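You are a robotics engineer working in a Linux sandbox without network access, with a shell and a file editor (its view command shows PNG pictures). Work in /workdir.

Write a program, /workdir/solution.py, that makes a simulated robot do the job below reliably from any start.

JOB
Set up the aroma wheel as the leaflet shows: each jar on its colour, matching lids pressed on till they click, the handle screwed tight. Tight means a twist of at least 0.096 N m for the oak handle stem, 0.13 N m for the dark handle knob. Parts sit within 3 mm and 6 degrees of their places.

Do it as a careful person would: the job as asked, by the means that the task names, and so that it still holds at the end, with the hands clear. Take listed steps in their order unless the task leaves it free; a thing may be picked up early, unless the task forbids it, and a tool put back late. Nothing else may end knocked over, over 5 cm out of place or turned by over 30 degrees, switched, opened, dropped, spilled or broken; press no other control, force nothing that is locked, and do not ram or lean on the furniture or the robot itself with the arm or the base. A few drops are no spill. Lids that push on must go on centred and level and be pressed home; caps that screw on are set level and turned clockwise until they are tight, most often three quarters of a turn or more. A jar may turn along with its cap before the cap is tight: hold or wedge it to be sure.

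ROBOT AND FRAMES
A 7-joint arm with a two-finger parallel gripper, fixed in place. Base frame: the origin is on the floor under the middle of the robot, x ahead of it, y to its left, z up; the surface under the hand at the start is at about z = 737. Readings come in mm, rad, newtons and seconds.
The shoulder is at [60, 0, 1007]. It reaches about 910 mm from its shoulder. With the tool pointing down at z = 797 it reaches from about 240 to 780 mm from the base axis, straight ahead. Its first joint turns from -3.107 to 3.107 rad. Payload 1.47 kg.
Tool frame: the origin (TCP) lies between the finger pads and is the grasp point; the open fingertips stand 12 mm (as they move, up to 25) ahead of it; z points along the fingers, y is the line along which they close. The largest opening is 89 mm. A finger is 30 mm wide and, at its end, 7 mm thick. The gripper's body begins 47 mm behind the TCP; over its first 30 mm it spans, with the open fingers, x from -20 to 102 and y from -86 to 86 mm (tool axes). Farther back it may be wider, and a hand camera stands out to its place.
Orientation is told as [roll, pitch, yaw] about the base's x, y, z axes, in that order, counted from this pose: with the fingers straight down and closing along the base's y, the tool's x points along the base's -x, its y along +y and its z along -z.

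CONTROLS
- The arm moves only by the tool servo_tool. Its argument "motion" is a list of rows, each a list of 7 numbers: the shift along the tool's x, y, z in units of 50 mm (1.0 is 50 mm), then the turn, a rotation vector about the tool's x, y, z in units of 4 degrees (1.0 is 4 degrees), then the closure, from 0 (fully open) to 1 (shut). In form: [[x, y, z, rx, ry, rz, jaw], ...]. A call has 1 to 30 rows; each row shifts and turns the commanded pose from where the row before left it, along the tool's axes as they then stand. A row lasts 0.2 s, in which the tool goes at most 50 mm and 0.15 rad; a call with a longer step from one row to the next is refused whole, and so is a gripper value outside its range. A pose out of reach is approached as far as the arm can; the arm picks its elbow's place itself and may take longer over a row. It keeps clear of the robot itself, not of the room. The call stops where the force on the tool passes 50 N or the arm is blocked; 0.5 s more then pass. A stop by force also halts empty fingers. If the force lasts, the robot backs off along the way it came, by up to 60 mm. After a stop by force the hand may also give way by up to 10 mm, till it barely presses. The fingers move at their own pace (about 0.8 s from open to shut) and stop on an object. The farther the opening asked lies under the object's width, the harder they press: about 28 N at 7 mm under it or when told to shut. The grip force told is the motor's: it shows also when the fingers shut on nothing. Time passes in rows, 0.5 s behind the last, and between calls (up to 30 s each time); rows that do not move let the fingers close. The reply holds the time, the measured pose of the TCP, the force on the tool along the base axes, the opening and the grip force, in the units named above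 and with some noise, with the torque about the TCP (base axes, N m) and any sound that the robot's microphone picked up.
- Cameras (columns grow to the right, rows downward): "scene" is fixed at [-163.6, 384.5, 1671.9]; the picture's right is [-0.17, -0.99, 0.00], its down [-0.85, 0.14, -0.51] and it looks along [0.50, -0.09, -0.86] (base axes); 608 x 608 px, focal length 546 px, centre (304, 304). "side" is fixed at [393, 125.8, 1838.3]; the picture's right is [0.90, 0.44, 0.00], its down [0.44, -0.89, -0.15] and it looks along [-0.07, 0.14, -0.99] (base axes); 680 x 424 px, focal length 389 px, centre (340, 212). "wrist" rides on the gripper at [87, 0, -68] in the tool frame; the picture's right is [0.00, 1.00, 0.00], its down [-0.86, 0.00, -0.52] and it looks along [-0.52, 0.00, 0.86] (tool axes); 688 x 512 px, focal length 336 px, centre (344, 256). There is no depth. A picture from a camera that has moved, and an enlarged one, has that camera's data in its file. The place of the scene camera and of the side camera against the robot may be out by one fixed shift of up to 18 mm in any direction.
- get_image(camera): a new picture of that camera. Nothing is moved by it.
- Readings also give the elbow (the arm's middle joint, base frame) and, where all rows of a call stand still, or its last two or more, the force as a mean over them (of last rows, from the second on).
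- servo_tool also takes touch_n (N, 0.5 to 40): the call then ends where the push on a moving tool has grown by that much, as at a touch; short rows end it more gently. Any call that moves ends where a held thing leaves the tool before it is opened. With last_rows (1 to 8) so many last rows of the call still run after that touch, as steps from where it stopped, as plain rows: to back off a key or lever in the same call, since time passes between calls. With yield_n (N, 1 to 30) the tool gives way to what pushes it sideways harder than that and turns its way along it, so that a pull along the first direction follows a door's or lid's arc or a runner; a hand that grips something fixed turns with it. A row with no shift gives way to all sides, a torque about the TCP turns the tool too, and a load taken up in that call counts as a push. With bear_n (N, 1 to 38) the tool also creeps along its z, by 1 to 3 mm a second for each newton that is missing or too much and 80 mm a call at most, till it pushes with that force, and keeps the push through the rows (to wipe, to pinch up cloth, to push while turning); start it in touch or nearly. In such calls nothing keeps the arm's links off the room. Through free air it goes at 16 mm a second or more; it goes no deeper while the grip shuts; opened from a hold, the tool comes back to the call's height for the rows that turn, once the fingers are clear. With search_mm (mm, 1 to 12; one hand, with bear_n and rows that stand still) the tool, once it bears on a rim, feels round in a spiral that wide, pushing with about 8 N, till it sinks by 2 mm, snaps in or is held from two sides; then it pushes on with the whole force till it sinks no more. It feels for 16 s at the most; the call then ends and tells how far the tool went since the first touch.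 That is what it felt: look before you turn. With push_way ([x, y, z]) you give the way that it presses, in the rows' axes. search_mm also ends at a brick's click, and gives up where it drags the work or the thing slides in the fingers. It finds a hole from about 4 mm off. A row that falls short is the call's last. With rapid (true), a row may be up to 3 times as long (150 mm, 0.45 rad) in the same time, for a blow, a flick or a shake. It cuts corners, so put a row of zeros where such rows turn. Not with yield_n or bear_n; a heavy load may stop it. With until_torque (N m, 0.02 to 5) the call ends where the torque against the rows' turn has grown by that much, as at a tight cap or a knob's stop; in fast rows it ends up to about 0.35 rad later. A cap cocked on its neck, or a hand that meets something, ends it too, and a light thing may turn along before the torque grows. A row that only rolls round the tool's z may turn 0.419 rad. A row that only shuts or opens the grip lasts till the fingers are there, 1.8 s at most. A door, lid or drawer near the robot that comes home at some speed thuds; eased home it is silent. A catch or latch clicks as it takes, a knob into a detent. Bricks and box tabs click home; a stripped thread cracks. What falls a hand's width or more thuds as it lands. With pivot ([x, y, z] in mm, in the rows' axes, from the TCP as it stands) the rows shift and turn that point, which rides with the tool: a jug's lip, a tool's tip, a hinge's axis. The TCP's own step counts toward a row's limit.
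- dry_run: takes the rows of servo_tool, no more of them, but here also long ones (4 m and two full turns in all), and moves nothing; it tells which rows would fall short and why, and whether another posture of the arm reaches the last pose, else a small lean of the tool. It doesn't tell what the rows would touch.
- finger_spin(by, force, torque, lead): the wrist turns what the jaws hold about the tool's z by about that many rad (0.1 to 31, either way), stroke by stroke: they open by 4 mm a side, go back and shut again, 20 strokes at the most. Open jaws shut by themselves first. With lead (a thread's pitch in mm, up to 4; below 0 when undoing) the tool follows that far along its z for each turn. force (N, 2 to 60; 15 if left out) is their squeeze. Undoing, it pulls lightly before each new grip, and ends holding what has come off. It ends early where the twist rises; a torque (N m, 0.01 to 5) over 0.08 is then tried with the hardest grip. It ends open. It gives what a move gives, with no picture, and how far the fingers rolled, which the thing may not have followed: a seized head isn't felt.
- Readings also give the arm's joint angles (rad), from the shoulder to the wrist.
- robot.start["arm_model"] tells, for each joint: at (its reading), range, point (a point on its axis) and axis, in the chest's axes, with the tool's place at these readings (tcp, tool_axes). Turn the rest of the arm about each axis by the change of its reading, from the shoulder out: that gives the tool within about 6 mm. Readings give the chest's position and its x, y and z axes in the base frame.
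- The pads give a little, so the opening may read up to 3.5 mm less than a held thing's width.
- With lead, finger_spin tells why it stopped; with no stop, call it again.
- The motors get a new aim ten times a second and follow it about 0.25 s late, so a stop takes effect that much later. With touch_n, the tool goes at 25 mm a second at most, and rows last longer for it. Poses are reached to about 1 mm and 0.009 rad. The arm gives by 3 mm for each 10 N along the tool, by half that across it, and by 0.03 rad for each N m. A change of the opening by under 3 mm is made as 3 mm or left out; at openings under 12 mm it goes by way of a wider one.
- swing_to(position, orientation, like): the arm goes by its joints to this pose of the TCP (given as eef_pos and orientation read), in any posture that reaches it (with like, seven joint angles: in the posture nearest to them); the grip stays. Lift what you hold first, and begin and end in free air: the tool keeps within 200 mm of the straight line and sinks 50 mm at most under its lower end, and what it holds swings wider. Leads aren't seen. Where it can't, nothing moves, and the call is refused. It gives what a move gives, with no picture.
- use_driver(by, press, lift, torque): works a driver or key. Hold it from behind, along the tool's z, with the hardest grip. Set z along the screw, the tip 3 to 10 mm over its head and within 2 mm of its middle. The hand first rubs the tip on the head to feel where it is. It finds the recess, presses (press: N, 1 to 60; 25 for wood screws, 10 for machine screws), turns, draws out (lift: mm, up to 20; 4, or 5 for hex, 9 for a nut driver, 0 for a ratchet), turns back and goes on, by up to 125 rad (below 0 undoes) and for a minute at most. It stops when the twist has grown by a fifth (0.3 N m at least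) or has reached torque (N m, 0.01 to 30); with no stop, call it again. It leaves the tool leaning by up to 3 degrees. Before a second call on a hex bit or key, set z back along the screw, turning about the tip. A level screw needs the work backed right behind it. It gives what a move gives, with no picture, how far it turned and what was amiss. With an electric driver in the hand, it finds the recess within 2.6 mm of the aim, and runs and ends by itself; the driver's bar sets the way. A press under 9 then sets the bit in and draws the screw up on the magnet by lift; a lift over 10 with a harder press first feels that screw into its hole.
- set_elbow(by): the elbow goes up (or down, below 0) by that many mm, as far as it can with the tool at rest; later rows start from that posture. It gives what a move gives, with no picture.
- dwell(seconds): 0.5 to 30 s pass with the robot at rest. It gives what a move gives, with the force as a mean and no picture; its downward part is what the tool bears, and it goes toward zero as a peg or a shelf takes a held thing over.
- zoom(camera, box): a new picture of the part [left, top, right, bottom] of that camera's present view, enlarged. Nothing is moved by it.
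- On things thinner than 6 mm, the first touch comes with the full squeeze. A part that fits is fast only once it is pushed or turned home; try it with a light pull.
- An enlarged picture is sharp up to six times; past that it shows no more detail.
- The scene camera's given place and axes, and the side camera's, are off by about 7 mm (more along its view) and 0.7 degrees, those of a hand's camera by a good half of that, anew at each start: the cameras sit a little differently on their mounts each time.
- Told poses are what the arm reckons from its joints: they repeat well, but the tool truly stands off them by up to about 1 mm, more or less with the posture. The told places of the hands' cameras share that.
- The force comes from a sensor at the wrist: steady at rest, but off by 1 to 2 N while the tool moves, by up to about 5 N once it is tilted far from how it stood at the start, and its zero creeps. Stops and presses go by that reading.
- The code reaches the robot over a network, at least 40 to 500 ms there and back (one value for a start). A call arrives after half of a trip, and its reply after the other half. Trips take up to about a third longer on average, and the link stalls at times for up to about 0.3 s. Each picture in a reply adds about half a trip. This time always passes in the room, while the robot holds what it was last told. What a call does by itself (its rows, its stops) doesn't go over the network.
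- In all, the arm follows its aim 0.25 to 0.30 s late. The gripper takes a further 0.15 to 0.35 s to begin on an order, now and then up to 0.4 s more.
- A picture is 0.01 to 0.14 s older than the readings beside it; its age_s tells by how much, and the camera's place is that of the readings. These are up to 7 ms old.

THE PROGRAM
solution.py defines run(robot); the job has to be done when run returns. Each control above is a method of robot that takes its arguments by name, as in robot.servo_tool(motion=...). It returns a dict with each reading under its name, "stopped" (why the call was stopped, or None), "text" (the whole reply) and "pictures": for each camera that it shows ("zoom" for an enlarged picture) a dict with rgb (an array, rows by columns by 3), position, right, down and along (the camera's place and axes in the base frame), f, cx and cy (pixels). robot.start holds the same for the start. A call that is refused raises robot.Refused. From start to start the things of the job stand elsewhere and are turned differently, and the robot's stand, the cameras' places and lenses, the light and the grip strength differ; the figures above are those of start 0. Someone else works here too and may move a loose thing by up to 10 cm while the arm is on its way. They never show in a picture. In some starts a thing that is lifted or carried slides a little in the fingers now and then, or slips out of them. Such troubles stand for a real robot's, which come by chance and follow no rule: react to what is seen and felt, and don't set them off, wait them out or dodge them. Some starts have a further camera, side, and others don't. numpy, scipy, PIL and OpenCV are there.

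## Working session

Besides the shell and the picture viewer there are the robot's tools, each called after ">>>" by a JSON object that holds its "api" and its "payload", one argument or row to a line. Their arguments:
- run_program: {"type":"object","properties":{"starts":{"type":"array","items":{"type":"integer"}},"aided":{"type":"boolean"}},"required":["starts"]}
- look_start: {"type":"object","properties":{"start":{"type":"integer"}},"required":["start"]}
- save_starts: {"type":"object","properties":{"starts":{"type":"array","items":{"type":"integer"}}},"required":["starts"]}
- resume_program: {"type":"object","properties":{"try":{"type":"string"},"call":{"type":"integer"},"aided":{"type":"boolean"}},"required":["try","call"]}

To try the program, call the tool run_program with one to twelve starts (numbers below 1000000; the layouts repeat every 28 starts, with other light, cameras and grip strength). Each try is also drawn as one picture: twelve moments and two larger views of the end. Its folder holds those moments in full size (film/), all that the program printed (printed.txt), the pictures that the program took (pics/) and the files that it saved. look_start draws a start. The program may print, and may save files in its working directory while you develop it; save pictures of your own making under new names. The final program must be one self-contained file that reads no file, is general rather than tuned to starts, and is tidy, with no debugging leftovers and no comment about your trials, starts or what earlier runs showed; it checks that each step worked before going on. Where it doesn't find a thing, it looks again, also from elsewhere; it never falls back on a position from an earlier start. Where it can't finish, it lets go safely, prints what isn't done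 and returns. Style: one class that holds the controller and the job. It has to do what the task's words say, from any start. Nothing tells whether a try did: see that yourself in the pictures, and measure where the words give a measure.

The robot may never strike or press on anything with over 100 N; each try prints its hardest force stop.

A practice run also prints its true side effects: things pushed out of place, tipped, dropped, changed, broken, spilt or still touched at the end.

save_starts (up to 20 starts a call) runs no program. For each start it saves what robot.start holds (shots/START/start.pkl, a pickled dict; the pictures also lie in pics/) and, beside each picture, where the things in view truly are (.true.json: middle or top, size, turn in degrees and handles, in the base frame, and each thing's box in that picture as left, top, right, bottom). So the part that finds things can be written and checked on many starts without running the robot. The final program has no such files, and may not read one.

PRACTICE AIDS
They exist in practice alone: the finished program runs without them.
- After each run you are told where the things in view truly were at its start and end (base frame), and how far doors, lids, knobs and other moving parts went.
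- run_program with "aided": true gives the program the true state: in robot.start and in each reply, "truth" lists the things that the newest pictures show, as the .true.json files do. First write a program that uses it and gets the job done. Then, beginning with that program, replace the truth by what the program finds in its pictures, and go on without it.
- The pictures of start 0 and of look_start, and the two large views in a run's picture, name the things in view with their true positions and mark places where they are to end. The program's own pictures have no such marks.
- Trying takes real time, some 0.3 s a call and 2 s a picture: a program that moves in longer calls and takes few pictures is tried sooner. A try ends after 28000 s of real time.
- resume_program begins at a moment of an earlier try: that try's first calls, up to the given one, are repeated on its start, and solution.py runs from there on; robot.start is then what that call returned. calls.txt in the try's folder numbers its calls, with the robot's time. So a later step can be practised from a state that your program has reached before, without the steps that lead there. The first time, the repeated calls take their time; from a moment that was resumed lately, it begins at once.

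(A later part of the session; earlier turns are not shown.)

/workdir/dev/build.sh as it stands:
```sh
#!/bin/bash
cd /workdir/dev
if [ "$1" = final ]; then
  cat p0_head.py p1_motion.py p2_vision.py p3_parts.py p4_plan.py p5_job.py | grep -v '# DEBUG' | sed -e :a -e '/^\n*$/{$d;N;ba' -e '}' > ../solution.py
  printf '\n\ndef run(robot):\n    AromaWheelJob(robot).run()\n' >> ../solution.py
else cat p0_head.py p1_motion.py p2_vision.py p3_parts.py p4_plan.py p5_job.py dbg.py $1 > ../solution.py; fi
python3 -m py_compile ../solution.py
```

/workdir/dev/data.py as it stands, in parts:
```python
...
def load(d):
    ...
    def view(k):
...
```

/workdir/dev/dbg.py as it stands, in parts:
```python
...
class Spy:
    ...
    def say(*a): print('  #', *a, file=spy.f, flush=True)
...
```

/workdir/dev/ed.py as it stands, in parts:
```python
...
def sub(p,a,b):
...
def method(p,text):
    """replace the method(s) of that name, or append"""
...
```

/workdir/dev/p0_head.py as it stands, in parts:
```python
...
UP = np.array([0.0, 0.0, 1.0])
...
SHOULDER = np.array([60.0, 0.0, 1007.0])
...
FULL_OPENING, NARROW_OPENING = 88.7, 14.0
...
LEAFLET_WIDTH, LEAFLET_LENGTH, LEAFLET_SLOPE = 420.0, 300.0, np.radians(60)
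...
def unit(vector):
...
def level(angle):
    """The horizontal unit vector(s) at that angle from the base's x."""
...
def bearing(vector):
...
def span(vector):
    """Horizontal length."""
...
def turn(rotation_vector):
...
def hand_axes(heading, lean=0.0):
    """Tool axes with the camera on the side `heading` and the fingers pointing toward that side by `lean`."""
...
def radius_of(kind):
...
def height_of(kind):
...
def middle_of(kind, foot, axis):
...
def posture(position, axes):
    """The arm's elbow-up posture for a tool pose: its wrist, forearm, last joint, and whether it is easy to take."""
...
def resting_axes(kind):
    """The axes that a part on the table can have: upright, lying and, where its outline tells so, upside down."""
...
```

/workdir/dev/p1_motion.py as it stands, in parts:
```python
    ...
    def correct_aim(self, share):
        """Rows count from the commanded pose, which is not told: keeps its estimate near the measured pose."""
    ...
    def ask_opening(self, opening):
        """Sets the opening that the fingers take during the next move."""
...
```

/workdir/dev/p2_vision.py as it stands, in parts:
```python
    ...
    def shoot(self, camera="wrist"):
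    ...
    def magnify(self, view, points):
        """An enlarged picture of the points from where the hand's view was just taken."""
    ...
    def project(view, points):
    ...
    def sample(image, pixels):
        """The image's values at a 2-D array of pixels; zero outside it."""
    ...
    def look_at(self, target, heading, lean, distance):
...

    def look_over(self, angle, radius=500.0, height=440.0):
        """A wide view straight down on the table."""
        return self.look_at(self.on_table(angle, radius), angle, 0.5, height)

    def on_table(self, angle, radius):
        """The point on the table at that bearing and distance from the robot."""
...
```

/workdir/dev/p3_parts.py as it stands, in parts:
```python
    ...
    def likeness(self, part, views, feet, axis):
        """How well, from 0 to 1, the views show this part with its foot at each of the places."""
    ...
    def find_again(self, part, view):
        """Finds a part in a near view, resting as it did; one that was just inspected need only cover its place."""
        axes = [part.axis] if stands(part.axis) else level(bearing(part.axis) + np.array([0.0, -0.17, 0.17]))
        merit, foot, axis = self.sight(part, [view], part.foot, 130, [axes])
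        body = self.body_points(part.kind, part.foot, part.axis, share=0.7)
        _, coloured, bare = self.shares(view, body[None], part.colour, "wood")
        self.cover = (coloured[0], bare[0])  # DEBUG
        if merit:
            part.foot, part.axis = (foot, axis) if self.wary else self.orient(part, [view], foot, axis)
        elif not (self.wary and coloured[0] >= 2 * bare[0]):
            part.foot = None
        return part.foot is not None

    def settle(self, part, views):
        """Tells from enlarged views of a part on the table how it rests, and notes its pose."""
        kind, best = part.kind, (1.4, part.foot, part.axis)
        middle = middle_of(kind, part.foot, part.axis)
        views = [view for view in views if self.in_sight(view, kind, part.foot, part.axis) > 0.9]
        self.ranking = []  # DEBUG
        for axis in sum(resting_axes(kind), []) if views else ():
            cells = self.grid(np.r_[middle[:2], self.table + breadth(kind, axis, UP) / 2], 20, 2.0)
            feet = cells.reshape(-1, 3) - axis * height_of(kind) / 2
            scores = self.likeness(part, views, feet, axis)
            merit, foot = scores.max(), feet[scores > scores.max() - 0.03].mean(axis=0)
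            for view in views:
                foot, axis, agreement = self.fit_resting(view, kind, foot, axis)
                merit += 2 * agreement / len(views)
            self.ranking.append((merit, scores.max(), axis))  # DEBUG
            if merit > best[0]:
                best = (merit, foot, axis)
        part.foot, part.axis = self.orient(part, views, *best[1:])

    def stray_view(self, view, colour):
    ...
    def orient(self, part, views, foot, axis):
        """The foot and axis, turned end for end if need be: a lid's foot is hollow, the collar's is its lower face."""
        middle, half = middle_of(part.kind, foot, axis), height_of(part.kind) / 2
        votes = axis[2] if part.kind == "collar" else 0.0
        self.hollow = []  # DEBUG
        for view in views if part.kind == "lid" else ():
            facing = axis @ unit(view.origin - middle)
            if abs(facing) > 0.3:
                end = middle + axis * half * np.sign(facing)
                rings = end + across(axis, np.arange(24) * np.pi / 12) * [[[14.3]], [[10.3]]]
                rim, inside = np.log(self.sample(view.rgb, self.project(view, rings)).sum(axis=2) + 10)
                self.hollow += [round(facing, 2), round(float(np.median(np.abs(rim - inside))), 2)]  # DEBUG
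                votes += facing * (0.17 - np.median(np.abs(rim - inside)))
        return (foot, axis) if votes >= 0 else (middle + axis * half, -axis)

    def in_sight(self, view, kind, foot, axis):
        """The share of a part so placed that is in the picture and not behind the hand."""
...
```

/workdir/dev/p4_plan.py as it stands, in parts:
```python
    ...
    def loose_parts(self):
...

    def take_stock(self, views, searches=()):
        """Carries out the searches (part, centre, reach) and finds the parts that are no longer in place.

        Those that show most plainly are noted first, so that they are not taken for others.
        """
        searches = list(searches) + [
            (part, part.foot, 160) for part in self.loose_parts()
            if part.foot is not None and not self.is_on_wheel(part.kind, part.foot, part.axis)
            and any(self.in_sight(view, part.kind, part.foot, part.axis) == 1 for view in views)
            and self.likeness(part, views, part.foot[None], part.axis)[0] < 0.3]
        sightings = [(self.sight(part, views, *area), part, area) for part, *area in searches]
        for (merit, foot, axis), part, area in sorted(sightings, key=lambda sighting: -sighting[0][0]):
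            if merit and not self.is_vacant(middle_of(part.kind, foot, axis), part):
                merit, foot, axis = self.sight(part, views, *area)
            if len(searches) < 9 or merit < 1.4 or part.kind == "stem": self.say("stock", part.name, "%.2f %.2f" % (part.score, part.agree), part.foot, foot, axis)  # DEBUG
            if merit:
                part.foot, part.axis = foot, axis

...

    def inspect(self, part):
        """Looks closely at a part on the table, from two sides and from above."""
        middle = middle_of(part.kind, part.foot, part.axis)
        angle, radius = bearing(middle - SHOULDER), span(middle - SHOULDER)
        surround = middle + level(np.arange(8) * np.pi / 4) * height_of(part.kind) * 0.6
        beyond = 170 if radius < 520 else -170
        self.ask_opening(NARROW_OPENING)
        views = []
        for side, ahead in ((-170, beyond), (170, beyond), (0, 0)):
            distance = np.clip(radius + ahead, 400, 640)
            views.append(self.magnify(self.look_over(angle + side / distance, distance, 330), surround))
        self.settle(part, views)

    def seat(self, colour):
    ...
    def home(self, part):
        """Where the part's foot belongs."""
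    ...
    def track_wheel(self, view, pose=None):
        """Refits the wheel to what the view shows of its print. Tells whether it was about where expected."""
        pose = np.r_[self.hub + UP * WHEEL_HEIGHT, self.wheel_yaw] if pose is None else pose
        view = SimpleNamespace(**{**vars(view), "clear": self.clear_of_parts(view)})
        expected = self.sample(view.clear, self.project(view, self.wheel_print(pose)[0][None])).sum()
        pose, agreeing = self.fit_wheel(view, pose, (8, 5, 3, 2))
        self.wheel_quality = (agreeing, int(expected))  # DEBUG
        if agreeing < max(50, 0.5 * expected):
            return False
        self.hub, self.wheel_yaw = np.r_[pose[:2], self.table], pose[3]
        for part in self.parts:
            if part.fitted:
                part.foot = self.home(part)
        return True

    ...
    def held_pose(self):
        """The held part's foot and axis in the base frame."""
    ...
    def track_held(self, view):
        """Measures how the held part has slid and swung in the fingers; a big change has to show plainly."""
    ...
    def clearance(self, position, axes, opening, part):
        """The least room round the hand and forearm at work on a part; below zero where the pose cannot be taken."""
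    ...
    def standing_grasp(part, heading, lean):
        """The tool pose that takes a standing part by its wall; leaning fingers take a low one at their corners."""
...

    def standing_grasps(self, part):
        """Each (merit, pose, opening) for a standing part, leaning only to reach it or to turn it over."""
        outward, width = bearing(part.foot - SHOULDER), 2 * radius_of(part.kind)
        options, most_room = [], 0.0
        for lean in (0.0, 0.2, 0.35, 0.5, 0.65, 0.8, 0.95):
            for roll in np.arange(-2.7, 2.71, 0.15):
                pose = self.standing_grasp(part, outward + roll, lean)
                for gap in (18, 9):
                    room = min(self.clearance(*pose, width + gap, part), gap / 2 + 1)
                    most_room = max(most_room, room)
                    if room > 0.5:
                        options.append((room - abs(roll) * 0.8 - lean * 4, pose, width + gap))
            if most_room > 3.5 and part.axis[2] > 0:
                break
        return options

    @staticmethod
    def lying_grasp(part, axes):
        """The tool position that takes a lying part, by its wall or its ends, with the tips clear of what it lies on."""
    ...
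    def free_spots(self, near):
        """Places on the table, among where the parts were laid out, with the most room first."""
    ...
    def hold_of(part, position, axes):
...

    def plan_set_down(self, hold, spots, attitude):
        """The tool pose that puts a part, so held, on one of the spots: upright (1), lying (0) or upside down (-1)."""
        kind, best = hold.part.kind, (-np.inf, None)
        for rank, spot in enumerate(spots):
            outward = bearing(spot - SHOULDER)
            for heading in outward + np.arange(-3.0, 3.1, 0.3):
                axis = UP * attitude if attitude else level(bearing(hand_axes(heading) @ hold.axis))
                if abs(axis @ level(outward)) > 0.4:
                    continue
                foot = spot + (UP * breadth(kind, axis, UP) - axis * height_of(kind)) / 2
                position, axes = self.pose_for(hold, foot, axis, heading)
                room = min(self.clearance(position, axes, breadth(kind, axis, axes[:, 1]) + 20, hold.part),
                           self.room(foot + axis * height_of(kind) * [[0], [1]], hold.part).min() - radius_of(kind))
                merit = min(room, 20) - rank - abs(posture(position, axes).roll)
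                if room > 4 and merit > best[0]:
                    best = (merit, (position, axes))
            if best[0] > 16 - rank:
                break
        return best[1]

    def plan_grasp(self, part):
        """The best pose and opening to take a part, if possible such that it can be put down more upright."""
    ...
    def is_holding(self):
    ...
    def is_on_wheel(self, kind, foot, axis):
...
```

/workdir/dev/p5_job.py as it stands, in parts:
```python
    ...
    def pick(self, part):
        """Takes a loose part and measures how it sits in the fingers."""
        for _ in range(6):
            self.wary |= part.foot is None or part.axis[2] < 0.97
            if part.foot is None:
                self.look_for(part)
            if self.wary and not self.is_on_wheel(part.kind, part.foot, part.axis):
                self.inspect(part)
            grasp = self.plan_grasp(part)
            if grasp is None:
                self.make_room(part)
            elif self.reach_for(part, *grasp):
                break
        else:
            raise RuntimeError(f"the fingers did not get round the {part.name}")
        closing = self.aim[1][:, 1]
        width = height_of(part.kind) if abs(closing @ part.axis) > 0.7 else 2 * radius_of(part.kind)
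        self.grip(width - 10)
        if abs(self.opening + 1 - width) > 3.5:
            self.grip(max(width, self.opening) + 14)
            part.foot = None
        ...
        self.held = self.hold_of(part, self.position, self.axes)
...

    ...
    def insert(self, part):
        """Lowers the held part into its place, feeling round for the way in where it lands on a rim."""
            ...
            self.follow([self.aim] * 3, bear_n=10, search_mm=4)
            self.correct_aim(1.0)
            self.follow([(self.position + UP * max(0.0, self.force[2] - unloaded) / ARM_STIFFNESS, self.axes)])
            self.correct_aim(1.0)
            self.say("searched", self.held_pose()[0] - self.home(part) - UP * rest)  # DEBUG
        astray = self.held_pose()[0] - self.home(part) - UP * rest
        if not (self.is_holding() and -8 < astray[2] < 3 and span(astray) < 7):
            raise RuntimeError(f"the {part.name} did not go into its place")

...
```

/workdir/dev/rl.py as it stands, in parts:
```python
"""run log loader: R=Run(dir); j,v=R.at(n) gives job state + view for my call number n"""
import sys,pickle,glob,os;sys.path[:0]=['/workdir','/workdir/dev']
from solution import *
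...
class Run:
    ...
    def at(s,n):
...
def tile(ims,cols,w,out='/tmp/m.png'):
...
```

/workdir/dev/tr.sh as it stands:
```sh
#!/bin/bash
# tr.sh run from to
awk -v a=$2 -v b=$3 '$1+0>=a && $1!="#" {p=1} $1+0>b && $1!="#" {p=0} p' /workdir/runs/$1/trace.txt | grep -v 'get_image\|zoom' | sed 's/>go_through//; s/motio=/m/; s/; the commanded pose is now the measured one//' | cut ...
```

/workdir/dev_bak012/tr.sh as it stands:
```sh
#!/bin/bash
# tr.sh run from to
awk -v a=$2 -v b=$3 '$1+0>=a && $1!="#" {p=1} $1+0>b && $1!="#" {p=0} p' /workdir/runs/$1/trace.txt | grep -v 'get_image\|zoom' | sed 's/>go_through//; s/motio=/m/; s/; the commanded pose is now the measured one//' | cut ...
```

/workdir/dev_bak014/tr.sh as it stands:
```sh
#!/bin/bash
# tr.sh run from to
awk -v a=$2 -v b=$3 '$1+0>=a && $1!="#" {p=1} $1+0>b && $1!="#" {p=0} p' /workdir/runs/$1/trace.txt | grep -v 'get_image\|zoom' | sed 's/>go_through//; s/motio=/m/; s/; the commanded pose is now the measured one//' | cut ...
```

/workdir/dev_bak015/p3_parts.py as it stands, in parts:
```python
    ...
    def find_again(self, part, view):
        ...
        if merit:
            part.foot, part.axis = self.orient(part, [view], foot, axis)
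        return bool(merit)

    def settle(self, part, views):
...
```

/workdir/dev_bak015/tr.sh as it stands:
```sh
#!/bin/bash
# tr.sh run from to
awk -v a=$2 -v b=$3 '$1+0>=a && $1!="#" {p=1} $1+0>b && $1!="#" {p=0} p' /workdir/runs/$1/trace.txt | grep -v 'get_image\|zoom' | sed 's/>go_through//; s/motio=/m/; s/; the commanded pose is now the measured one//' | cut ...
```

```bash
cd /workdir; python3 - <<'E'
import sys; sys.path.insert(0,'/workdir/dev')
from ed import *
method('p2_vision.py','''
    def look_over(self, angle, radius=500.0, height=440.0):
        """A wide view down on the table; straight down, unless it is close to the robot."""
        return self.look_at(self.on_table(angle, radius), angle, min(0.5, (radius - 150) / 500), height)
''')
method('p4_plan.py','''
    def inspect(self, part):
        """Looks closely at a part on the table, from two sides and from above."""
        middle = middle_of(part.kind, part.foot, part.axis)
        angle, radius = bearing(middle - SHOULDER), span(middle - SHOULDER)
        surround = middle + level(np.arange(8) * np.pi / 4) * height_of(part.kind) * 0.6
        self.ask_opening(NARROW_OPENING)
        views = []
        for side, short in ((-190, 170), (190, 170), (0, 30)):
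            distance = np.clip(radius - short, min(radius - 60, 380), 640)
            views.append(self.magnify(self.look_over(angle + side / max(distance, 380), distance, 330), surround))
        self.settle(part, views)
''')
sub('p3_parts.py','''        """Tells from enlarged views of a part on the table how it rests, and notes its pose."""
        kind, best = part.kind, (1.4, part.foot, part.axis)
        middle = middle_of(kind, part.foot, part.axis)
        views = [view for view in views if self.in_sight(view, kind, part.foot, part.axis) > 0.9]
        self.ranking = []  # DEBUG
        for axis in sum(resting_axes(kind), []) if views else ():
''','''        """Tells from enlarged views of a part on the table how it rests, and notes its pose, or that it is gone."""
        kind, best = part.kind, (1.1, None, part.axis)
        middle = middle_of(kind, part.foot, part.axis)
        views = [view for view in views if self.in_sight(view, kind, part.foot, part.axis) > 0.9]
        self.ranking = []  # DEBUG
        self.say("views", len(views))  # DEBUG
        if not views:
            return
        for axis in sum(resting_axes(kind), []):
''')
sub('p3_parts.py','''                best = (merit, foot, axis)
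        part.foot, part.axis = self.orient(part, views, *best[1:])
''','''                best = (merit, foot, axis)
        part.foot, part.axis = best[1:] if best[1] is None else self.orient(part, views, *best[1:])
''')
sub('p3_parts.py','''        votes = axis[2] if part.kind == "collar" else 0.0
''','''        votes = {"collar": axis[2], "lid": 0.01 * axis @ part.axis}.get(part.kind, 0.0)
''')
sub('p3_parts.py','''            part.foot, part.axis = (foot, axis) if self.wary else self.orient(part, [view], foot, axis)
        elif not (self.wary and coloured[0] >= 2 * bare[0]):
''','''            part.foot, part.axis = self.orient(part, [view], foot, axis)
        elif not self.wary or bare[0] - coloured[0] > 0.4:
''')
sub('p5_job.py','''                self.inspect(part)
            grasp = self.plan_grasp(part)
''','''                self.inspect(part)
            if part.foot is None:
                continue
            grasp = self.plan_grasp(part)
''')
sub('p4_plan.py','''    def take_stock(self, views, searches=()):
        """Carries out the searches (part, centre, reach) and finds the parts that are no longer in place.

        Those that show most plainly are noted first, so that they are not taken for others.
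        """
        searches = list(searches) + [
            (part, part.foot, 160) for part in self.loose_parts()
            if part.foot is not None and not self.is_on_wheel(part.kind, part.foot, part.axis)
            and any(self.in_sight(view, part.kind, part.foot, part.axis) == 1 for view in views)
            and self.likeness(part, views, part.foot[None], part.axis)[0] < 0.3]
''','''    def is_gone(self, part, views):
        """Whether views from above show that a part is no longer at its place on the table."""
        if part.foot is None or self.is_on_wheel(part.kind, part.foot, part.axis):
            return False
        views = [view for view in views if unit(view.origin - part.foot)[2] > 0.65
                 and self.in_sight(view, part.kind, part.foot, part.axis) == 1]
        return bool(views) and self.likeness(part, views, part.foot[None], part.axis)[0] < 0.3

    def take_stock(self, views, searches=(), known=None):
        """Carries out the searches (part, centre, reach) and finds the parts that are no longer in place.

        Those that show most plainly are noted first, so that they are not taken for others.
        """
        searches = list(searches) + [(part, part.foot, 160) for part in self.loose_parts()
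                                     if part is not known and self.is_gone(part, views)]
''')
sub('p5_job.py','''            return False
        self.take_stock([view])
''','''            return False
        self.take_stock([view], known=part)
''')
sub('p4_plan.py','''                merit = min(room, 20) - rank - abs(posture(position, axes).roll)
                if room > 4 and merit > best[0]:
''','''                merit = min(room, 20) - rank - abs(posture(position, axes).roll)
                if room > 4 and merit > best[0] and not attitude:
                    merit -= 0 if self.can_be_raised(SimpleNamespace(kind=kind, foot=foot, axis=axis), hold.part) else 25
                if room > 4 and merit > best[0]:
''')
sub('p4_plan.py','''    def plan_set_down(self''','''    def can_be_raised(self, laid, part):
        """Whether the part, once laid down so, leaves room for the pitched grasp that stands it up."""
        poses = [hand_axes(bearing(-laid.axis), np.radians(45)) @ turn(UP * roll) for roll in (0.0, np.pi)]
        poses = [(self.lying_grasp(laid, axes), axes) for axes in poses]
        return any(position is not None and self.clearance(position, axes, 2 * radius_of(part.kind) + 14, part) > 5
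                   for position, axes in poses)

    def plan_set_down(self''')
sub('p5_job.py','''            self.correct_aim(1.0)
            self.say("searched"''','''            self.correct_aim(1.0)
            if self.held_pose()[0][2] - self.home(part)[2] > rest + 3:
                self.track_held(self.shoot())
            self.say("searched"''')
E
dev/build.sh x3.py; cat > /tmp/t1.py <<'E'
import sys,time; sys.path[:0]=['/workdir/dev']
from rl import *
R=Run('/workdir/runs/016_start53')
n=max(k for k in R.e if k<628 and R.e[k]['state']['held'] is None)
j,v=R.at(n); p=next(q for q in j.parts if q.name=='pink lid'); print(n,p.foot,p.axis)
for kind in ('lid','jar','knob','collar','stem'):
  p.kind=kind; p.axis=-UP; p.foot=np.r_[542,-73,j.table+height_of(kind)]
  if kind in('collar','stem'): p.axis=level(1.5); p.foot=np.r_[542,-130,j.table+radius_of(kind)]
  for k in range(5):
    t=time.time(); pose,op=j.plan_grasp(p); h=j.hold_of(p,*pose); p.foot=None
    spots=j.free_spots(pose[0]); pos,ax=next(filter(None,(j.plan_set_down(h,spots,a) for a in (1,0,-1))))
    p.foot,p.axis=pos+ax@h.foot,ax@h.axis; print(kind,h.axis,h.foot,'->',p.foot,p.axis,'room %.1f'%j.clearance(pos,ax,op+6,p),'%.1f s'%(time.time()-t))
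    if p.axis[2]>.9: break
E
python3 /tmp/t1.py
```

```text
616 [542.1  -53.55 754.58] [-0. -0. -1.]
lid [-0.81  0.    0.58] [-2.26 -0.   18.14] -> [603.56 -55.7  755.58] [ 0.02  1.   -0.  ] room 16.7 1.4 s
lid [ 0.82 -0.   -0.57] [-11.29  -0.    31.12] -> [ 503.69 -107.7   738.58] [ 0. -0.  1.] room 21.7 1.3 s
jar [-0.72 -0.    0.7 ] [31.71  0.    3.73] -> [517.99 -87.19 754.58] [-0.57 -0.82  0.  ] room 8.4 1.4 s
jar [ 0.82  0.   -0.57] [-14.99   0.    28.9 ] -> [ 503.69 -107.7   738.58] [-0.  0.  1.] room 21.4 0.7 s
knob [-0.81  0.    0.58] [10.35  0.    9.27] -> [606.18 -32.14 754.58] [-0.16 -0.99 -0.  ] room 15.8 1.4 s
knob [ 0.82 -0.   -0.57] [-13.62  -0.    27.94] -> [ 503.69 -107.7   738.58] [-0.  0.  1.] room 20.2 0.7 s
collar [ 0.82  0.   -0.57] [-14.3    0.    25.83] -> [ 503.69 -107.7   738.58] [0. 0. 1.] room 21.3 1.4 s
stem [ 0.97  0.   -0.26] [-47.42   0.    35.47] -> [ 503.69 -107.7   738.58] [0. 0. 1.] room 17.9 1.6 s
```

```bash
cd /workdir; grep -n "# wheel\|# calib" runs/016_start23/trace.txt | head -8; dev/tr.sh 016_start23 60 130 200 | sed 's/np.float64//g' | grep -A14 -B8 "wheel False" | head -50
```

```text
36:  # calib True [496.89 340.87 747.53] 317.7 [ 0.02  4.   -7.43] [ 3.44  7.47 -0.22]
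89:  # wheel False [496.89 340.87 747.53] 317.7 (25, 307)
92:  # wheel True [540.74 343.76 747.53] 318.2 (285, 295)
95:  # wheel True [540.56 343.51 747.53] 318.3 (299, 302)
118:  # wheel True [540.1  343.64 747.53] 318.3 (299, 304)
129:  # wheel True [540.14 343.65 747.53] 318.3 (314, 317)
164:  # wheel True [540.08 343.93 747.53] 318.3 (299, 304)
187:  # wheel True [540.07 343.04 747.53] 318.3 (160, 176)
  # settle oak stem [497.52 159.87 747.53] [0. 0. 1.] | 2.42/1.00[0. 0. 1.] 0.70/0.28[ 0.99 -0.14  0.  ] 0.69/0.28[-0.99 -0.16  0.  ] 
69 travel>go_through  m9 162.6 [496.4,160.3,884.2] [-0.2,0.0,-0.3] [0.0,-0.02,0.01] 42.4 0.0 [0.2,0.1,-0.0,0.9,0.0] 
  # find oak stem True 0.89 0.78 [497.14 160.25 747.53]   [0.95 0.07]
71 move>go_through  m2 164.2 [496.7,160.2,877.2] [-0.4,-0.1,-0.3] [0.01,-0.06,0.0] 42.4 0.0 [0.2,0.1,-0.0,0.8,0.0] 
72 pick>reach_for>feel  m13 touch=6 167.6 [496.6,160.1,814.5] [0.1,0.8,0.0] [-0.11,0.01,0.01] 42.4 0.1 [0.2,0.1,-0.1,0.7,0.0] 
73 take_upright>pick>grip  m1 169.2 [496.1,159.9,814.1] [-0.4,0.0,-0.4] [0.02,-0.03,0.0] 24.8 24.9 [0.2,0.1,-0.1,0.7,0.0] 
  # gripped oak stem [-0.23 -0.09 -0.  ] 0.69
76 travel>go_through  m11 172.9 [495.8,340.5,886.1] [0.0,0.1,-0.6] [-0.01,0.01,0.0] 24.8 25.3 [0.4,0.3,-0.1,1.0,0.1] 
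  # wheel False [496.89 340.87 747.53] 317.7 (25, 307)
78 travel>go_through  m8 175.8 [497.0,341.0,1026.7] [-0.1,0.2,-0.8] [-0.02,-0.02,-0.01] 24.8 25.1 [0.4,0.3,0.0,0.7,-0.0] 
  # wheel True [540.74 343.76 747.53] 318.2 (285, 295)
80 travel>go_through  m8 179.7 [540.3,343.6,888.0] [0.0,-0.2,-0.8] [0.03,0.01,0.0] 24.8 24.9 [0.4,0.3,-0.1,1.0,0.1] 
  # wheel True [540.56 343.51 747.53] 318.3 (299, 302)
  # held stem [-0.    0.05  0.37] 0.0 0.64
83 move>go_through  m3 182.6 [540.1,342.7,862.6] [0.2,0.3,-0.6] [-0.05,0.04,0.0] 24.8 25.0 [0.4,0.3,-0.2,1.0,0.1] 
84 move>go_through  m2 183.9 [539.3,343.1,855.8] [-0.2,0.4,-0.8] [-0.06,-0.02,0.0] 24.8 24.6 [0.4,0.3,-0.2,1.0,0.1] 
85 fit>insert>feel  m15 touch=8 186.4 [540.1,342.8,842.1] [0.1,0.0,0.1] [0.04,0.05,-0.01] 24.8 24.6 [0.4,0.3,-0.2,0.9,0.1] stopped in row 9: touch
  # rest oak stem [-0.01 -0.44 -0.88] [-0.29  0.37 -5.32]
86 fit>screw>spin finger_spin by=13.0 force=20 lead=1.25 torqu=0.14400000000000002 237.4 [540.0,343.2,841.2] [0.0,0.0,-0.5] [0.0,0.02,0.0] 37.6 0.1 [0.5,0.2,-0.1,0.9,0.5] fingers rolled: 13.003 | stro
87 fit>screw>spin finger_spin by=13.0 force=20 lead=1.25 torqu=0.14400000000000002 288.2 [540.7,343.2,839.0] [-0.2,0.5,-0.6] [-0.07,-0.02,0.0] 37.6 0.0 [0.8,-0.2,0.1,0.9,2.0] fingers rolled: 11.327 | 
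  # screwed stem True 24.3
88 move>go_through  m5 290.0 [540.6,342.9,912.0] [-0.1,0.4,-0.6] [-0.05,0.0,0.0] 37.6 0.1 [0.8,-0.2,0.1,1.1,2.0] 
89 travel>go_through  m19 295.4 [676.9,135.3,835.6] [-0.3,0.2,-0.4] [-0.02,-0.02,0.0] 62.4 0.1 [0.2,0.0,0.0,1.0,0.0] 
```

```bash
cd /workdir; ls runs | head -12; ls runs/001*/pics runs/002*/pics | head -50; ls *.png 2>/dev/null | head
```

```text
003_start5
004_start5
005_start5
006_start12
006_start17
006_start19
006_start2
006_start22
006_start9
007_start2
008_start2
009_start17ls: cannot access 'runs/001*/pics': No such file or directory
ls: cannot access 'runs/002*/pics': No such file or directory
```

```bash
cd /workdir; ls runs/003_start5/pics | grep png | head -30 | tr '\n' ' '; rm -f /tmp/m.png; python3 - <<'E'
import sys; sys.path[:0]=['/workdir/dev']
from rl import *
ims=[]
for d,n in (('016_start53',659),):
    R=Run('/workdir/runs/'+d); j,v=R.at(n)
    mid,back=j.leaflet; up=back*np.cos(LEAFLET_SLOPE)+UP*np.sin(LEAFLET_SLOPE); right=np.cross(back,UP)
    u,w=np.meshgrid(np.arange(-215,215,.35),np.arange(305,-5,-.35))
    pts=mid+u[...,None]*right+w[...,None]*up
    ims.append(np.clip(j.sample(v.rgb,j.project(v,pts))[...,::-1]*1.3,0,255).astype(np.uint8))
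tile(ims,1,1200)
E
```

```text
000_scene.png 000_side.png 000_wrist.png 001_zoom.png 002_zoom.png 003_zoom.png 004_zoom.png 005_zoom.png 006_zoom.png 007_zoom.png 008_zoom.png 
```

View /tmp/m.png

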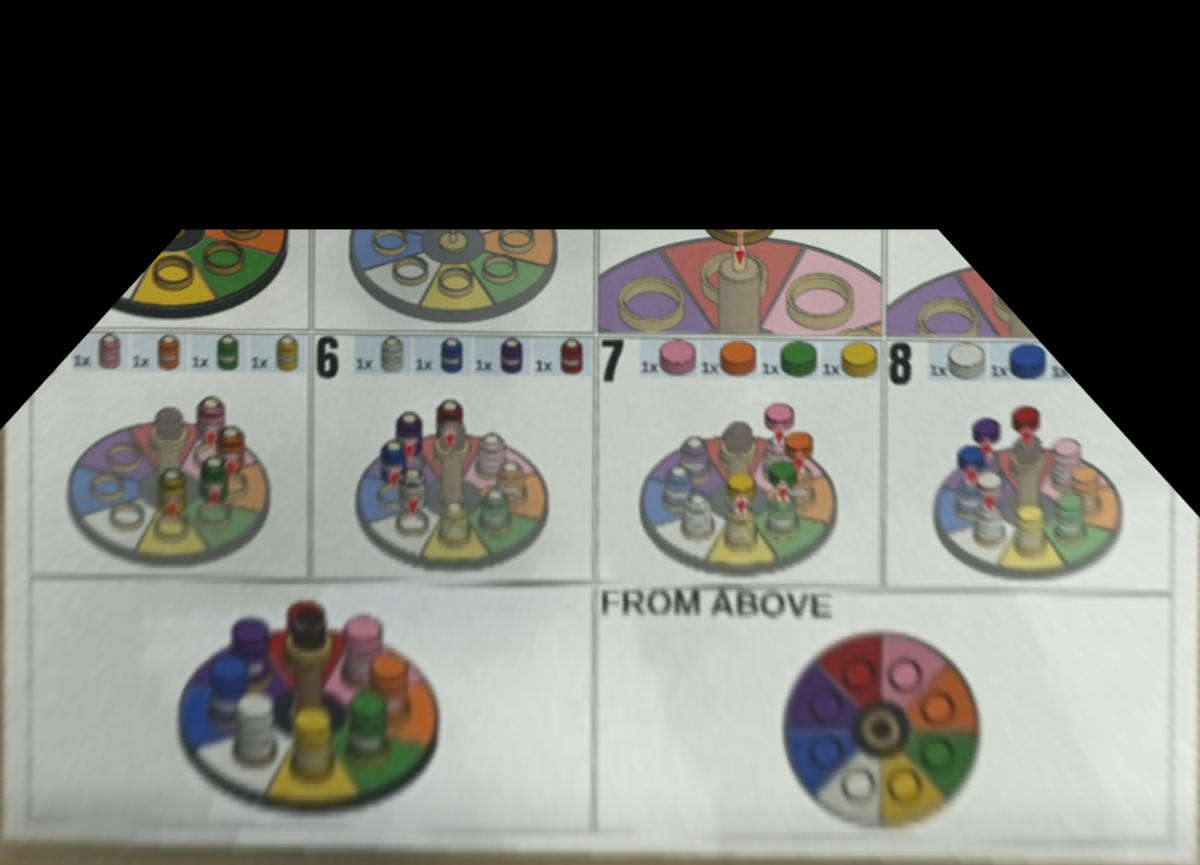

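```bash
cd /workdir; ls start0 start0/pics; python3 -c "
import json
t=json.load(open('shots/0/pics/000_scene.true.json')); t=t if isinstance(t,list) else t
print(json.dumps(t)[:1500])"; cat start0/pics/000_scene.json | head -c 600
```

```text
start0:
pics

start0/pics:
000_scene.json
000_scene.png
000_side.json
000_side.png
000_wrist.json
000_wrist.png
{"time_s": 0.0, "things": [{"name": "aroma wheel", "centre": [431.0, 365.0, 756.0], "size": [236.0, 236.0, 37.0], "yaw": 135.0, "tilt": 0, "foot_top_z": [737.0, 774.0], "box": [202, 234, 321, 337]}, {"name": "lemon aroma jar", "centre": [181.0, 499.0, 762.0], "size": [32.0, 32.0, 50.0], "yaw": -86.0, "tilt": 0, "foot_top_z": [737.0, 787.0], "box": [193, 397, 216, 423]}, {"name": "apple aroma jar", "centre": [224.0, 301.0, 762.0], "size": [32.0, 32.0, 50.0], "yaw": 18.0, "tilt": 0, "foot_top_z": [737.0, 787.0], "box": [304, 357, 322, 382]}, {"name": "peach aroma jar", "centre": [297.0, 646.0, 762.0], "size": [32.0, 32.0, 50.0], "yaw": -41.0, "tilt": 0, "foot_top_z": [737.0, 787.0], "box": [106, 352, 130, 377]}, {"name": "rose aroma jar", "centre": [247.0, 403.0, 762.0], "size": [32.0, 32.0, 50.0], "yaw": -154.0, "tilt": 0, "foot_top_z": [737.0, 787.0], "box": [245, 354, 264, 380]}, {"name": "cherry aroma jar", "centre": [373.0, 639.0, 762.0], "size": [32.0, 32.0, 50.0], "yaw": -143.0, "tilt": 0, "foot_top_z": [737.0, 787.0], "box": [110, 315, 133, 339]}, {"name": "plum aroma jar", "centre": [110.0, 470.0, 762.0], "size": [32.0, 32.0, 50.0], "yaw": -163.0, "tilt": 0, "foot_top_z": [737.0, 787.0], "box": [214, 435, 237, 460]}, {"name": "violet aroma jar", "centre": [229.0, 594.0, 762.0], "size": [32.0, 32.0, 50.0], "yaw": -106.0, "tilt": 0, "foot_top_z": [737.0, 787.0], "box": [136, 381, 160, 407]}, {"name": "vanilla aroma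 jar", "centre": [131.0, 403.0, 762.0], "size": [32.0, 32
{"position": [-163.6, 384.5, 1671.9], "right": [-0.1677, -0.9858, 0.0], "down": [-0.8477, 0.1442, -0.5105], "along": [0.5033, -0.0856, -0.8599], "f": 546.5, "cx": 304.0, "cy": 304.0, "age_s": 0.102}
```

View /workdir/start0/pics/000_wrist.png

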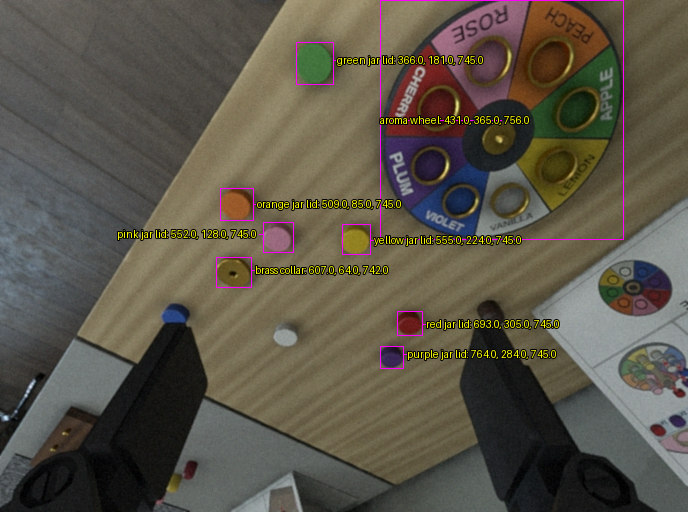

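View /workdir/runs/016_start13/film.png

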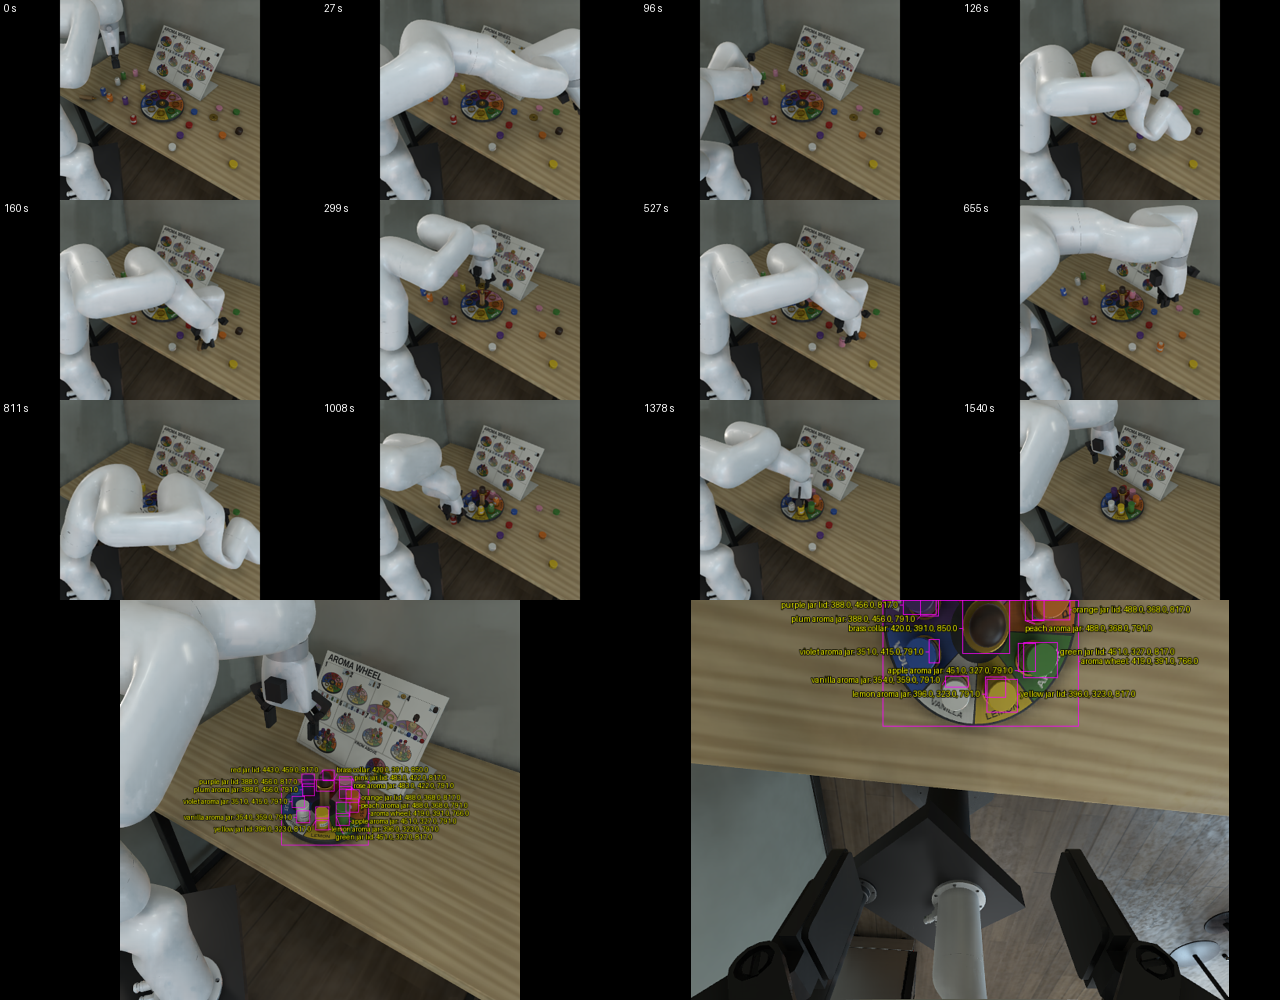

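```bash
cd /workdir; grep -h -o "heard[^|]*" runs/01[2-6]_*/trace.txt | sed 's/[0-9.]\+/N/g' | cut -c1-90 | sort | uniq -c | sort -rn | head -12; grep -h "# screwed" runs/01[4-6]_*/trace.txt | awk '{printf "%s:%s:%s ", $3,$4,$5}'; echo; python3 - <<'E'
import glob,re,numpy as np,collections
np.set_printoptions(suppress=True,precision=1,linewidth=200)
P=collections.defaultdict(list); T=collections.defaultdict(list); Rr=collections.defaultdict(list); S=collections.defaultdict(list); H=collections.defaultdict(list)
def nums(l): return [np.array(x.split(),float) for x in re.findall(r'\[([^\]]*)\]',l)]
for f in glob.glob('runs/016_*/trace.txt'):
    for l in open(f):
        if l.startswith('  # touch'): k=l.split()[2]; T[k].append(nums(l)[0])
        if l.startswith('  # pressed'): P[k].append(np.r_[nums(l)[0],nums(l)[1]])
        if l.startswith('  # rest'): k=l.split()[3]; Rr[k].append(nums(l)[0])
        if l.startswith('  # searched'): S[k].append(nums(l)[0])
        if l.startswith('  # held'): H[l.split()[2]].append(np.r_[nums(l)[0],float(l.split()[-2]),float(l.split()[-1])*10])
for name,D in (('held',H),('rest',Rr),('searched',S),('touch',T),('pressed',P)):
    for k,v in D.items(): v=np.array(v); print(name,k,len(v),'min',v.min(0),'med',np.median(v,0),'max',v.max(0))
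E
```

```text
    190 heard: snap
     18 heard: thud
      6 heard: snap 
      1 heard: thud 
stem:True:24.3 knob:True:37.7 stem:True:24.5 knob:True:37.8 stem:True:24.9 knob:False:48.6 stem:True:24.5 knob:True:37.9 stem:True:24.7 knob:True:37.9 stem:True:24.3 stem:True:24.5 stem:True:24.3 stem:True:24.9 stem:True:24.7 stem:True:24.5 stem:True:24.7 stem:True:24.7 stem:True:24.9 knob:True:38.0 stem:True:24.3 knob:True:37.8 stem:True:24.7 knob:True:37.9 stem:True:24.3 knob:True:37.8 stem:True:24.4 knob:True:38.1 stem:True:24.3 knob:True:37.0 stem:True:24.9 knob:True:37.5 stem:True:24.7 knob:True:37.6 stem:True:24.5 knob:True:37.4 stem:True:24.7 knob:True:37.9 
held stem 20 min [-0.6 -1.3 -0.6  0.   6.1] med [0.  0.1 0.  0.  7.1] max [1.9 0.6 1.9 0.  8.1]
held collar 13 min [-0.1 -0.3 -0.8  0.   4.4] med [ 0.   0.2 -0.1  0.   7.7] max [0.6 0.9 0.4 0.  8.3]
held knob 15 min [-2.7 -0.8 -1.1  0.   6.2] med [0.  0.1 0.  0.  7.9] max [0.4 0.7 2.6 0.  8.8]
held jar 149 min [-3.4 -1.5 -2.3 -4.3  3.8] med [ 0.  -0.1  0.1  0.   6.8] max [ 4.3  1.5  4.5 17.7  8.6]
held lid 153 min [ -4.1  -1.5  -6.3 -21.5   3.8] med [ 0.  -0.1  0.   0.   7.8] max [ 2.7  1.1  4.6 17.2  9.2]
rest stem 10 min [-0.  -0.4 -0.9] med [ 0.4  0.  -0.3] max [1.1 0.6 0.4]
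rest collar 10 min [ 0.2  0.1 -0.5] med [ 0.5  0.3 -0.2] max [1.  0.6 0.5]
rest knob 10 min [ 0.  -0.2 -0.8] med [ 0.3  0.1 -0.1] max [0.9 0.6 1. ]
rest jar 81 min [-0.5 -0.7 -2.5] med [0.2 0.2 0. ] max [ 0.9  0.9 12.6]
rest lid 80 min [-0.3 -0.3 -4.3] med [ 0.6  0.5 -0.2] max [1.6 1.2 1.2]
searched jar 13 min [-3.5 -1.7 -1.8] med [-0.6 -0.8 -0. ] max [1.2 0.8 4.6]
touch collar 10 min [-0.1 -0.3 -1.1] med [ 0.1  0.1 -0.2] max [0.6 0.2 0.5]
touch jar 80 min [-0.4 -0.4 -2.1] med [ 0.3  0.3 -1. ] max [ 1.1  1.1 -0. ]
touch lid 80 min [-0.5 -0.7 -0.6] med [0.4 0.3 0.5] max [1.  1.  1.3]
pressed collar 10 min [-0.1 -0.3 -1.1 -0.5 -0.5  0.1] med [ 0.1  0.1 -0.2 -0.2 -0.2  0.5] max [0.6 0.2 0.5 0.2 0.  1.9]
pressed jar 80 min [-0.4 -0.4 -2.1 -0.7 -0.6 -0.4] med [ 0.3  0.3 -1.   0.   0.   0.4] max [ 1.1  1.1 -0.   0.7  0.4  2.9]
pressed lid 80 min [-0.5 -0.5 -2.3 -5.2 -5.1 12.2] med [ 0.8  0.4 -1.  -3.  -2.5 19.5] max [ 1.6  2.  -0.1 -0.7  1.4 31.6]
```

```bash
cd /workdir; python3 - <<'E'
import sys; sys.path.insert(0,'/workdir/dev')
from ed import *
method('p4_plan.py','''
    def standing_grasps(self, part):
        """Each (merit, pose, opening) for a standing part; leaning or off centre only where that is called for."""
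        outward, width = bearing(part.foot - SHOULDER), 2 * radius_of(part.kind)
        options, most_room = [], 0.0
        for lean, shift in [*product((0.0, 0.2, 0.35, 0.5, 0.65, 0.8, 0.95), [0.0]), (0.0, 10.0), (0.0, -10.0)]:
            for roll in np.arange(-2.7, 2.71, 0.15):
                position, axes = self.standing_grasp(part, outward + roll, lean)
                pose = (position + axes[:, 0] * shift, axes)
                for gap in (18, 9):
                    room = min(self.clearance(*pose, width + gap, part), gap / 2 + 1)
                    most_room = max(most_room, room)
                    if room > 0.5:
                        options.append((room - abs(roll) * 0.8 - lean * 4 - abs(shift) / 4, pose, width + gap))
            if most_room > 3.5 and part.axis[2] > 0:
                break
        return options
''')
sub('p5_job.py','''        if not (self.is_holding() and -8 < astray[2] < 3 and span(astray) < 7):''','''        if not (self.clicked or self.is_holding() and -8 < astray[2] < 3 and span(astray) < 7):''')
E
dev/build.sh; cat > /tmp/t1.py <<'E'
import sys,time; sys.path[:0]=['/workdir/dev']
from rl import *
R=Run('/workdir/runs/016_start27')
n=max(k for k in R.e if k<565)
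j,v=R.at(n); p=next(q for q in j.parts if q.name=='purple jar'); p.foot=np.array([402.79,358.49,753.87]); p.axis=unit(np.array([.02,.01,1]))
pose,op=j.plan_grasp(p); print(j.hold_of(p,*pose).foot,j.clearance(*pose,op,p),op)
E
python3 /tmp/t1.py; grep -B12 -A12 "screwed knob False" runs/01[45]*/trace.txt | sed 's/^runs.//; s/trace.txt.//' | grep -v "get_image\|zoom" | cut -c1-250 | head -30
```

```text
014_start25/196 fit>screw>spin finger_spin by=13.0 force=20 lead=1.25 torqu=0.195 557.2 [464.6,99.9,880.6] [-0.1,0.4,0.0] [-0.05,0.01,0.01] 0.0 20.6 [0.1,0.1,0.0,0.8,-0.5] fingers rolled: 0.0 | strokes: 0 | stopped: the jaws are shut, and hold nothin
014_start25/197 fit>screw>spin finger_spin by=13.0 force=20 lead=1.25 torqu=0.195 559.4 [464.6,99.9,880.6] [0.0,0.3,-0.1] [-0.05,0.02,0.0] 0.0 20.8 [0.1,0.1,0.0,0.8,-0.5] fingers rolled: 0.0 | strokes: 0 | stopped: the jaws are shut, and hold nothing
014_start25/198 fit>screw>spin finger_spin by=13.0 force=20 lead=1.25 torqu=0.195 561.7 [464.6,99.9,880.6] [-0.1,0.2,-0.1] [-0.03,0.0,0.0] 0.0 20.7 [0.1,0.1,0.0,0.8,-0.5] fingers rolled: 0.0 | strokes: 0 | stopped: the jaws are shut, and hold nothing
014_start25/199 fit>screw>spin finger_spin by=13.0 force=20 lead=1.25 torqu=0.195 563.9 [464.6,99.9,880.6] [0.1,0.2,-0.2] [-0.03,0.03,0.01] 0.0 20.8 [0.1,0.1,0.0,0.8,-0.5] fingers rolled: 0.0 | strokes: 0 | stopped: the jaws are shut, and hold nothin
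014_start25/200 fit>screw>spin finger_spin by=13.0 force=20 lead=1.25 torqu=0.195 566.1 [464.6,99.9,880.6] [0.2,0.2,-0.1] [-0.03,0.04,0.01] 0.0 20.7 [0.1,0.1,0.0,0.8,-0.5] fingers rolled: 0.0 | strokes: 0 | stopped: the jaws are shut, and hold nothin
014_start25/201 fit>screw>spin finger_spin by=13.0 force=20 lead=1.25 torqu=0.195 568.4 [464.6,99.9,880.6] [-0.1,0.3,-0.2] [-0.05,0.0,0.01] 0.0 21.5 [0.1,0.1,0.0,0.8,-0.5] fingers rolled: 0.0 | strokes: 0 | stopped: the jaws are shut, and hold nothin
014_start25/202 fit>screw>spin finger_spin by=13.0 force=20 lead=1.25 torqu=0.195 570.6 [464.6,99.9,880.6] [-0.1,0.4,0.1] [-0.05,0.01,0.01] 0.0 21.2 [0.1,0.1,0.0,0.8,-0.5] fingers rolled: 0.0 | strokes: 0 | stopped: the jaws are shut, and hold nothin
014_start25/203 fit>screw>spin finger_spin by=13.0 force=20 lead=1.25 torqu=0.195 572.9 [464.6,99.9,880.6] [-0.2,0.1,0.1] [-0.01,-0.01,0.0] 0.0 21.0 [0.1,0.1,0.0,0.8,-0.5] fingers rolled: 0.0 | strokes: 0 | stopped: the jaws are shut, and hold nothin
014_start25/204 fit>screw>spin finger_spin by=13.0 force=20 lead=1.25 torqu=0.195 575.1 [464.6,99.9,880.6] [-0.1,0.3,0.0] [-0.04,0.01,0.01] 0.0 21.2 [0.1,0.1,0.0,0.8,-0.5] fingers rolled: 0.0 | strokes: 0 | stopped: the jaws are shut, and hold nothin
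014_start25/205 fit>screw>spin finger_spin by=13.0 force=20 lead=1.25 torqu=0.195 577.3 [464.6,99.9,880.6] [0.0,0.1,0.1] [-0.02,0.01,0.0] 0.0 20.9 [0.1,0.1,0.0,0.8,-0.5] fingers rolled: 0.0 | strokes: 0 | stopped: the jaws are shut, and hold nothing
014_start25/206 fit>screw>spin finger_spin by=13.0 force=20 lead=1.25 torqu=0.195 579.6 [464.6,99.8,880.6] [0.1,0.1,-0.1] [-0.01,0.04,0.0] 0.0 21.3 [0.1,0.1,0.0,0.8,-0.5] fingers rolled: 0.0 | strokes: 0 | stopped: the jaws are shut, and hold nothing
014_start25/207 fit>screw>spin finger_spin by=13.0 force=20 lead=1.25 torqu=0.195 581.8 [464.6,99.9,880.6] [-0.2,0.3,-0.2] [-0.05,-0.01,0.0] 0.0 21.3 [0.1,0.1,0.0,0.8,-0.5] fingers rolled: 0.0 | strokes: 0 | stopped: the jaws are shut, and hold nothi
014_start25/  # screwed knob False 48.6
014_start25/208 fit>screw>spin finger_spin by=-13.0 force=20 lead=-1.25 584.0 [464.6,99.9,880.6] [0.0,0.2,-0.1] [-0.03,0.02,0.0] 0.0 21.2 [0.1,0.1,0.0,0.8,-0.5] fingers rolled: 0.0 | strokes: 0 | stopped: the jaws are shut, and hold nothing
014_start25/  # PRINT Trying again: the dark knob did not screw on
014_start25/209 move>go_through>go_through  motio=4 585.6 [464.1,99.5,920.2] [-0.2,0.4,-0.3] [-0.05,-0.01,0.0] 0.0 21.2 [0.1,0.1,0.0,0.9,-0.5] 
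014_start25/210 travel>go_through>go_through  motio=14 589.2 [386.0,-109.2,814.9] [0.0,0.3,-0.3] [-0.04,0.01,0.0] 0.0 20.6 [-0.2,-0.1,-0.0,0.6,0.0] 
014_start25/  # held knob [ 0.   -1.15 -1.12] 0.0 0.41
014_start25/213 move>go_through>go_through  motio=3 591.4 [386.7,-109.1,784.7] [-0.1,0.2,0.0] [-0.03,0.0,0.0] 0.0 20.6 [-0.2,-0.1,-0.0,0.5,0.0] 
014_start25/214 recover>set_down>feel  motio=28 touch=4 594.9 [387.0,-109.2,761.1] [-0.1,0.5,0.3] [-0.08,-0.02,0.0] 0.0 21.1 [-0.2,-0.1,0.0,0.4,-0.0] stopped in row 14: touch
014_start25/  # set down -3.9 [-0. -0.  1.]
014_start25/215 set_down>release>grip  motio=1 596.3 [387.2,-109.1,762.2] [0.9,1.3,2.3] [-0.04,-0.01,-0.01] 19.7 0.1 [-0.2,-0.1,0.0,0.4,-0.0] 
014_start25/216 move>go_through>go_through  motio=3 597.6 [386.3,-108.7,786.7] [-0.2,0.4,-0.2] [-0.05,-0.02,0.0] 20.0 0.1 [-0.2,-0.1,-0.0,0.5,0.0] Traceback (most recent call last):
  File "/tmp/t1.py", line 6, in <module>
    pose,op=j.plan_grasp(p); print(j.hold_of(p,*pose).foot,j.clearance(*pose,op,p),op)
    ^^^^^^^
TypeError: cannot unpack non-iterable NoneType object
```

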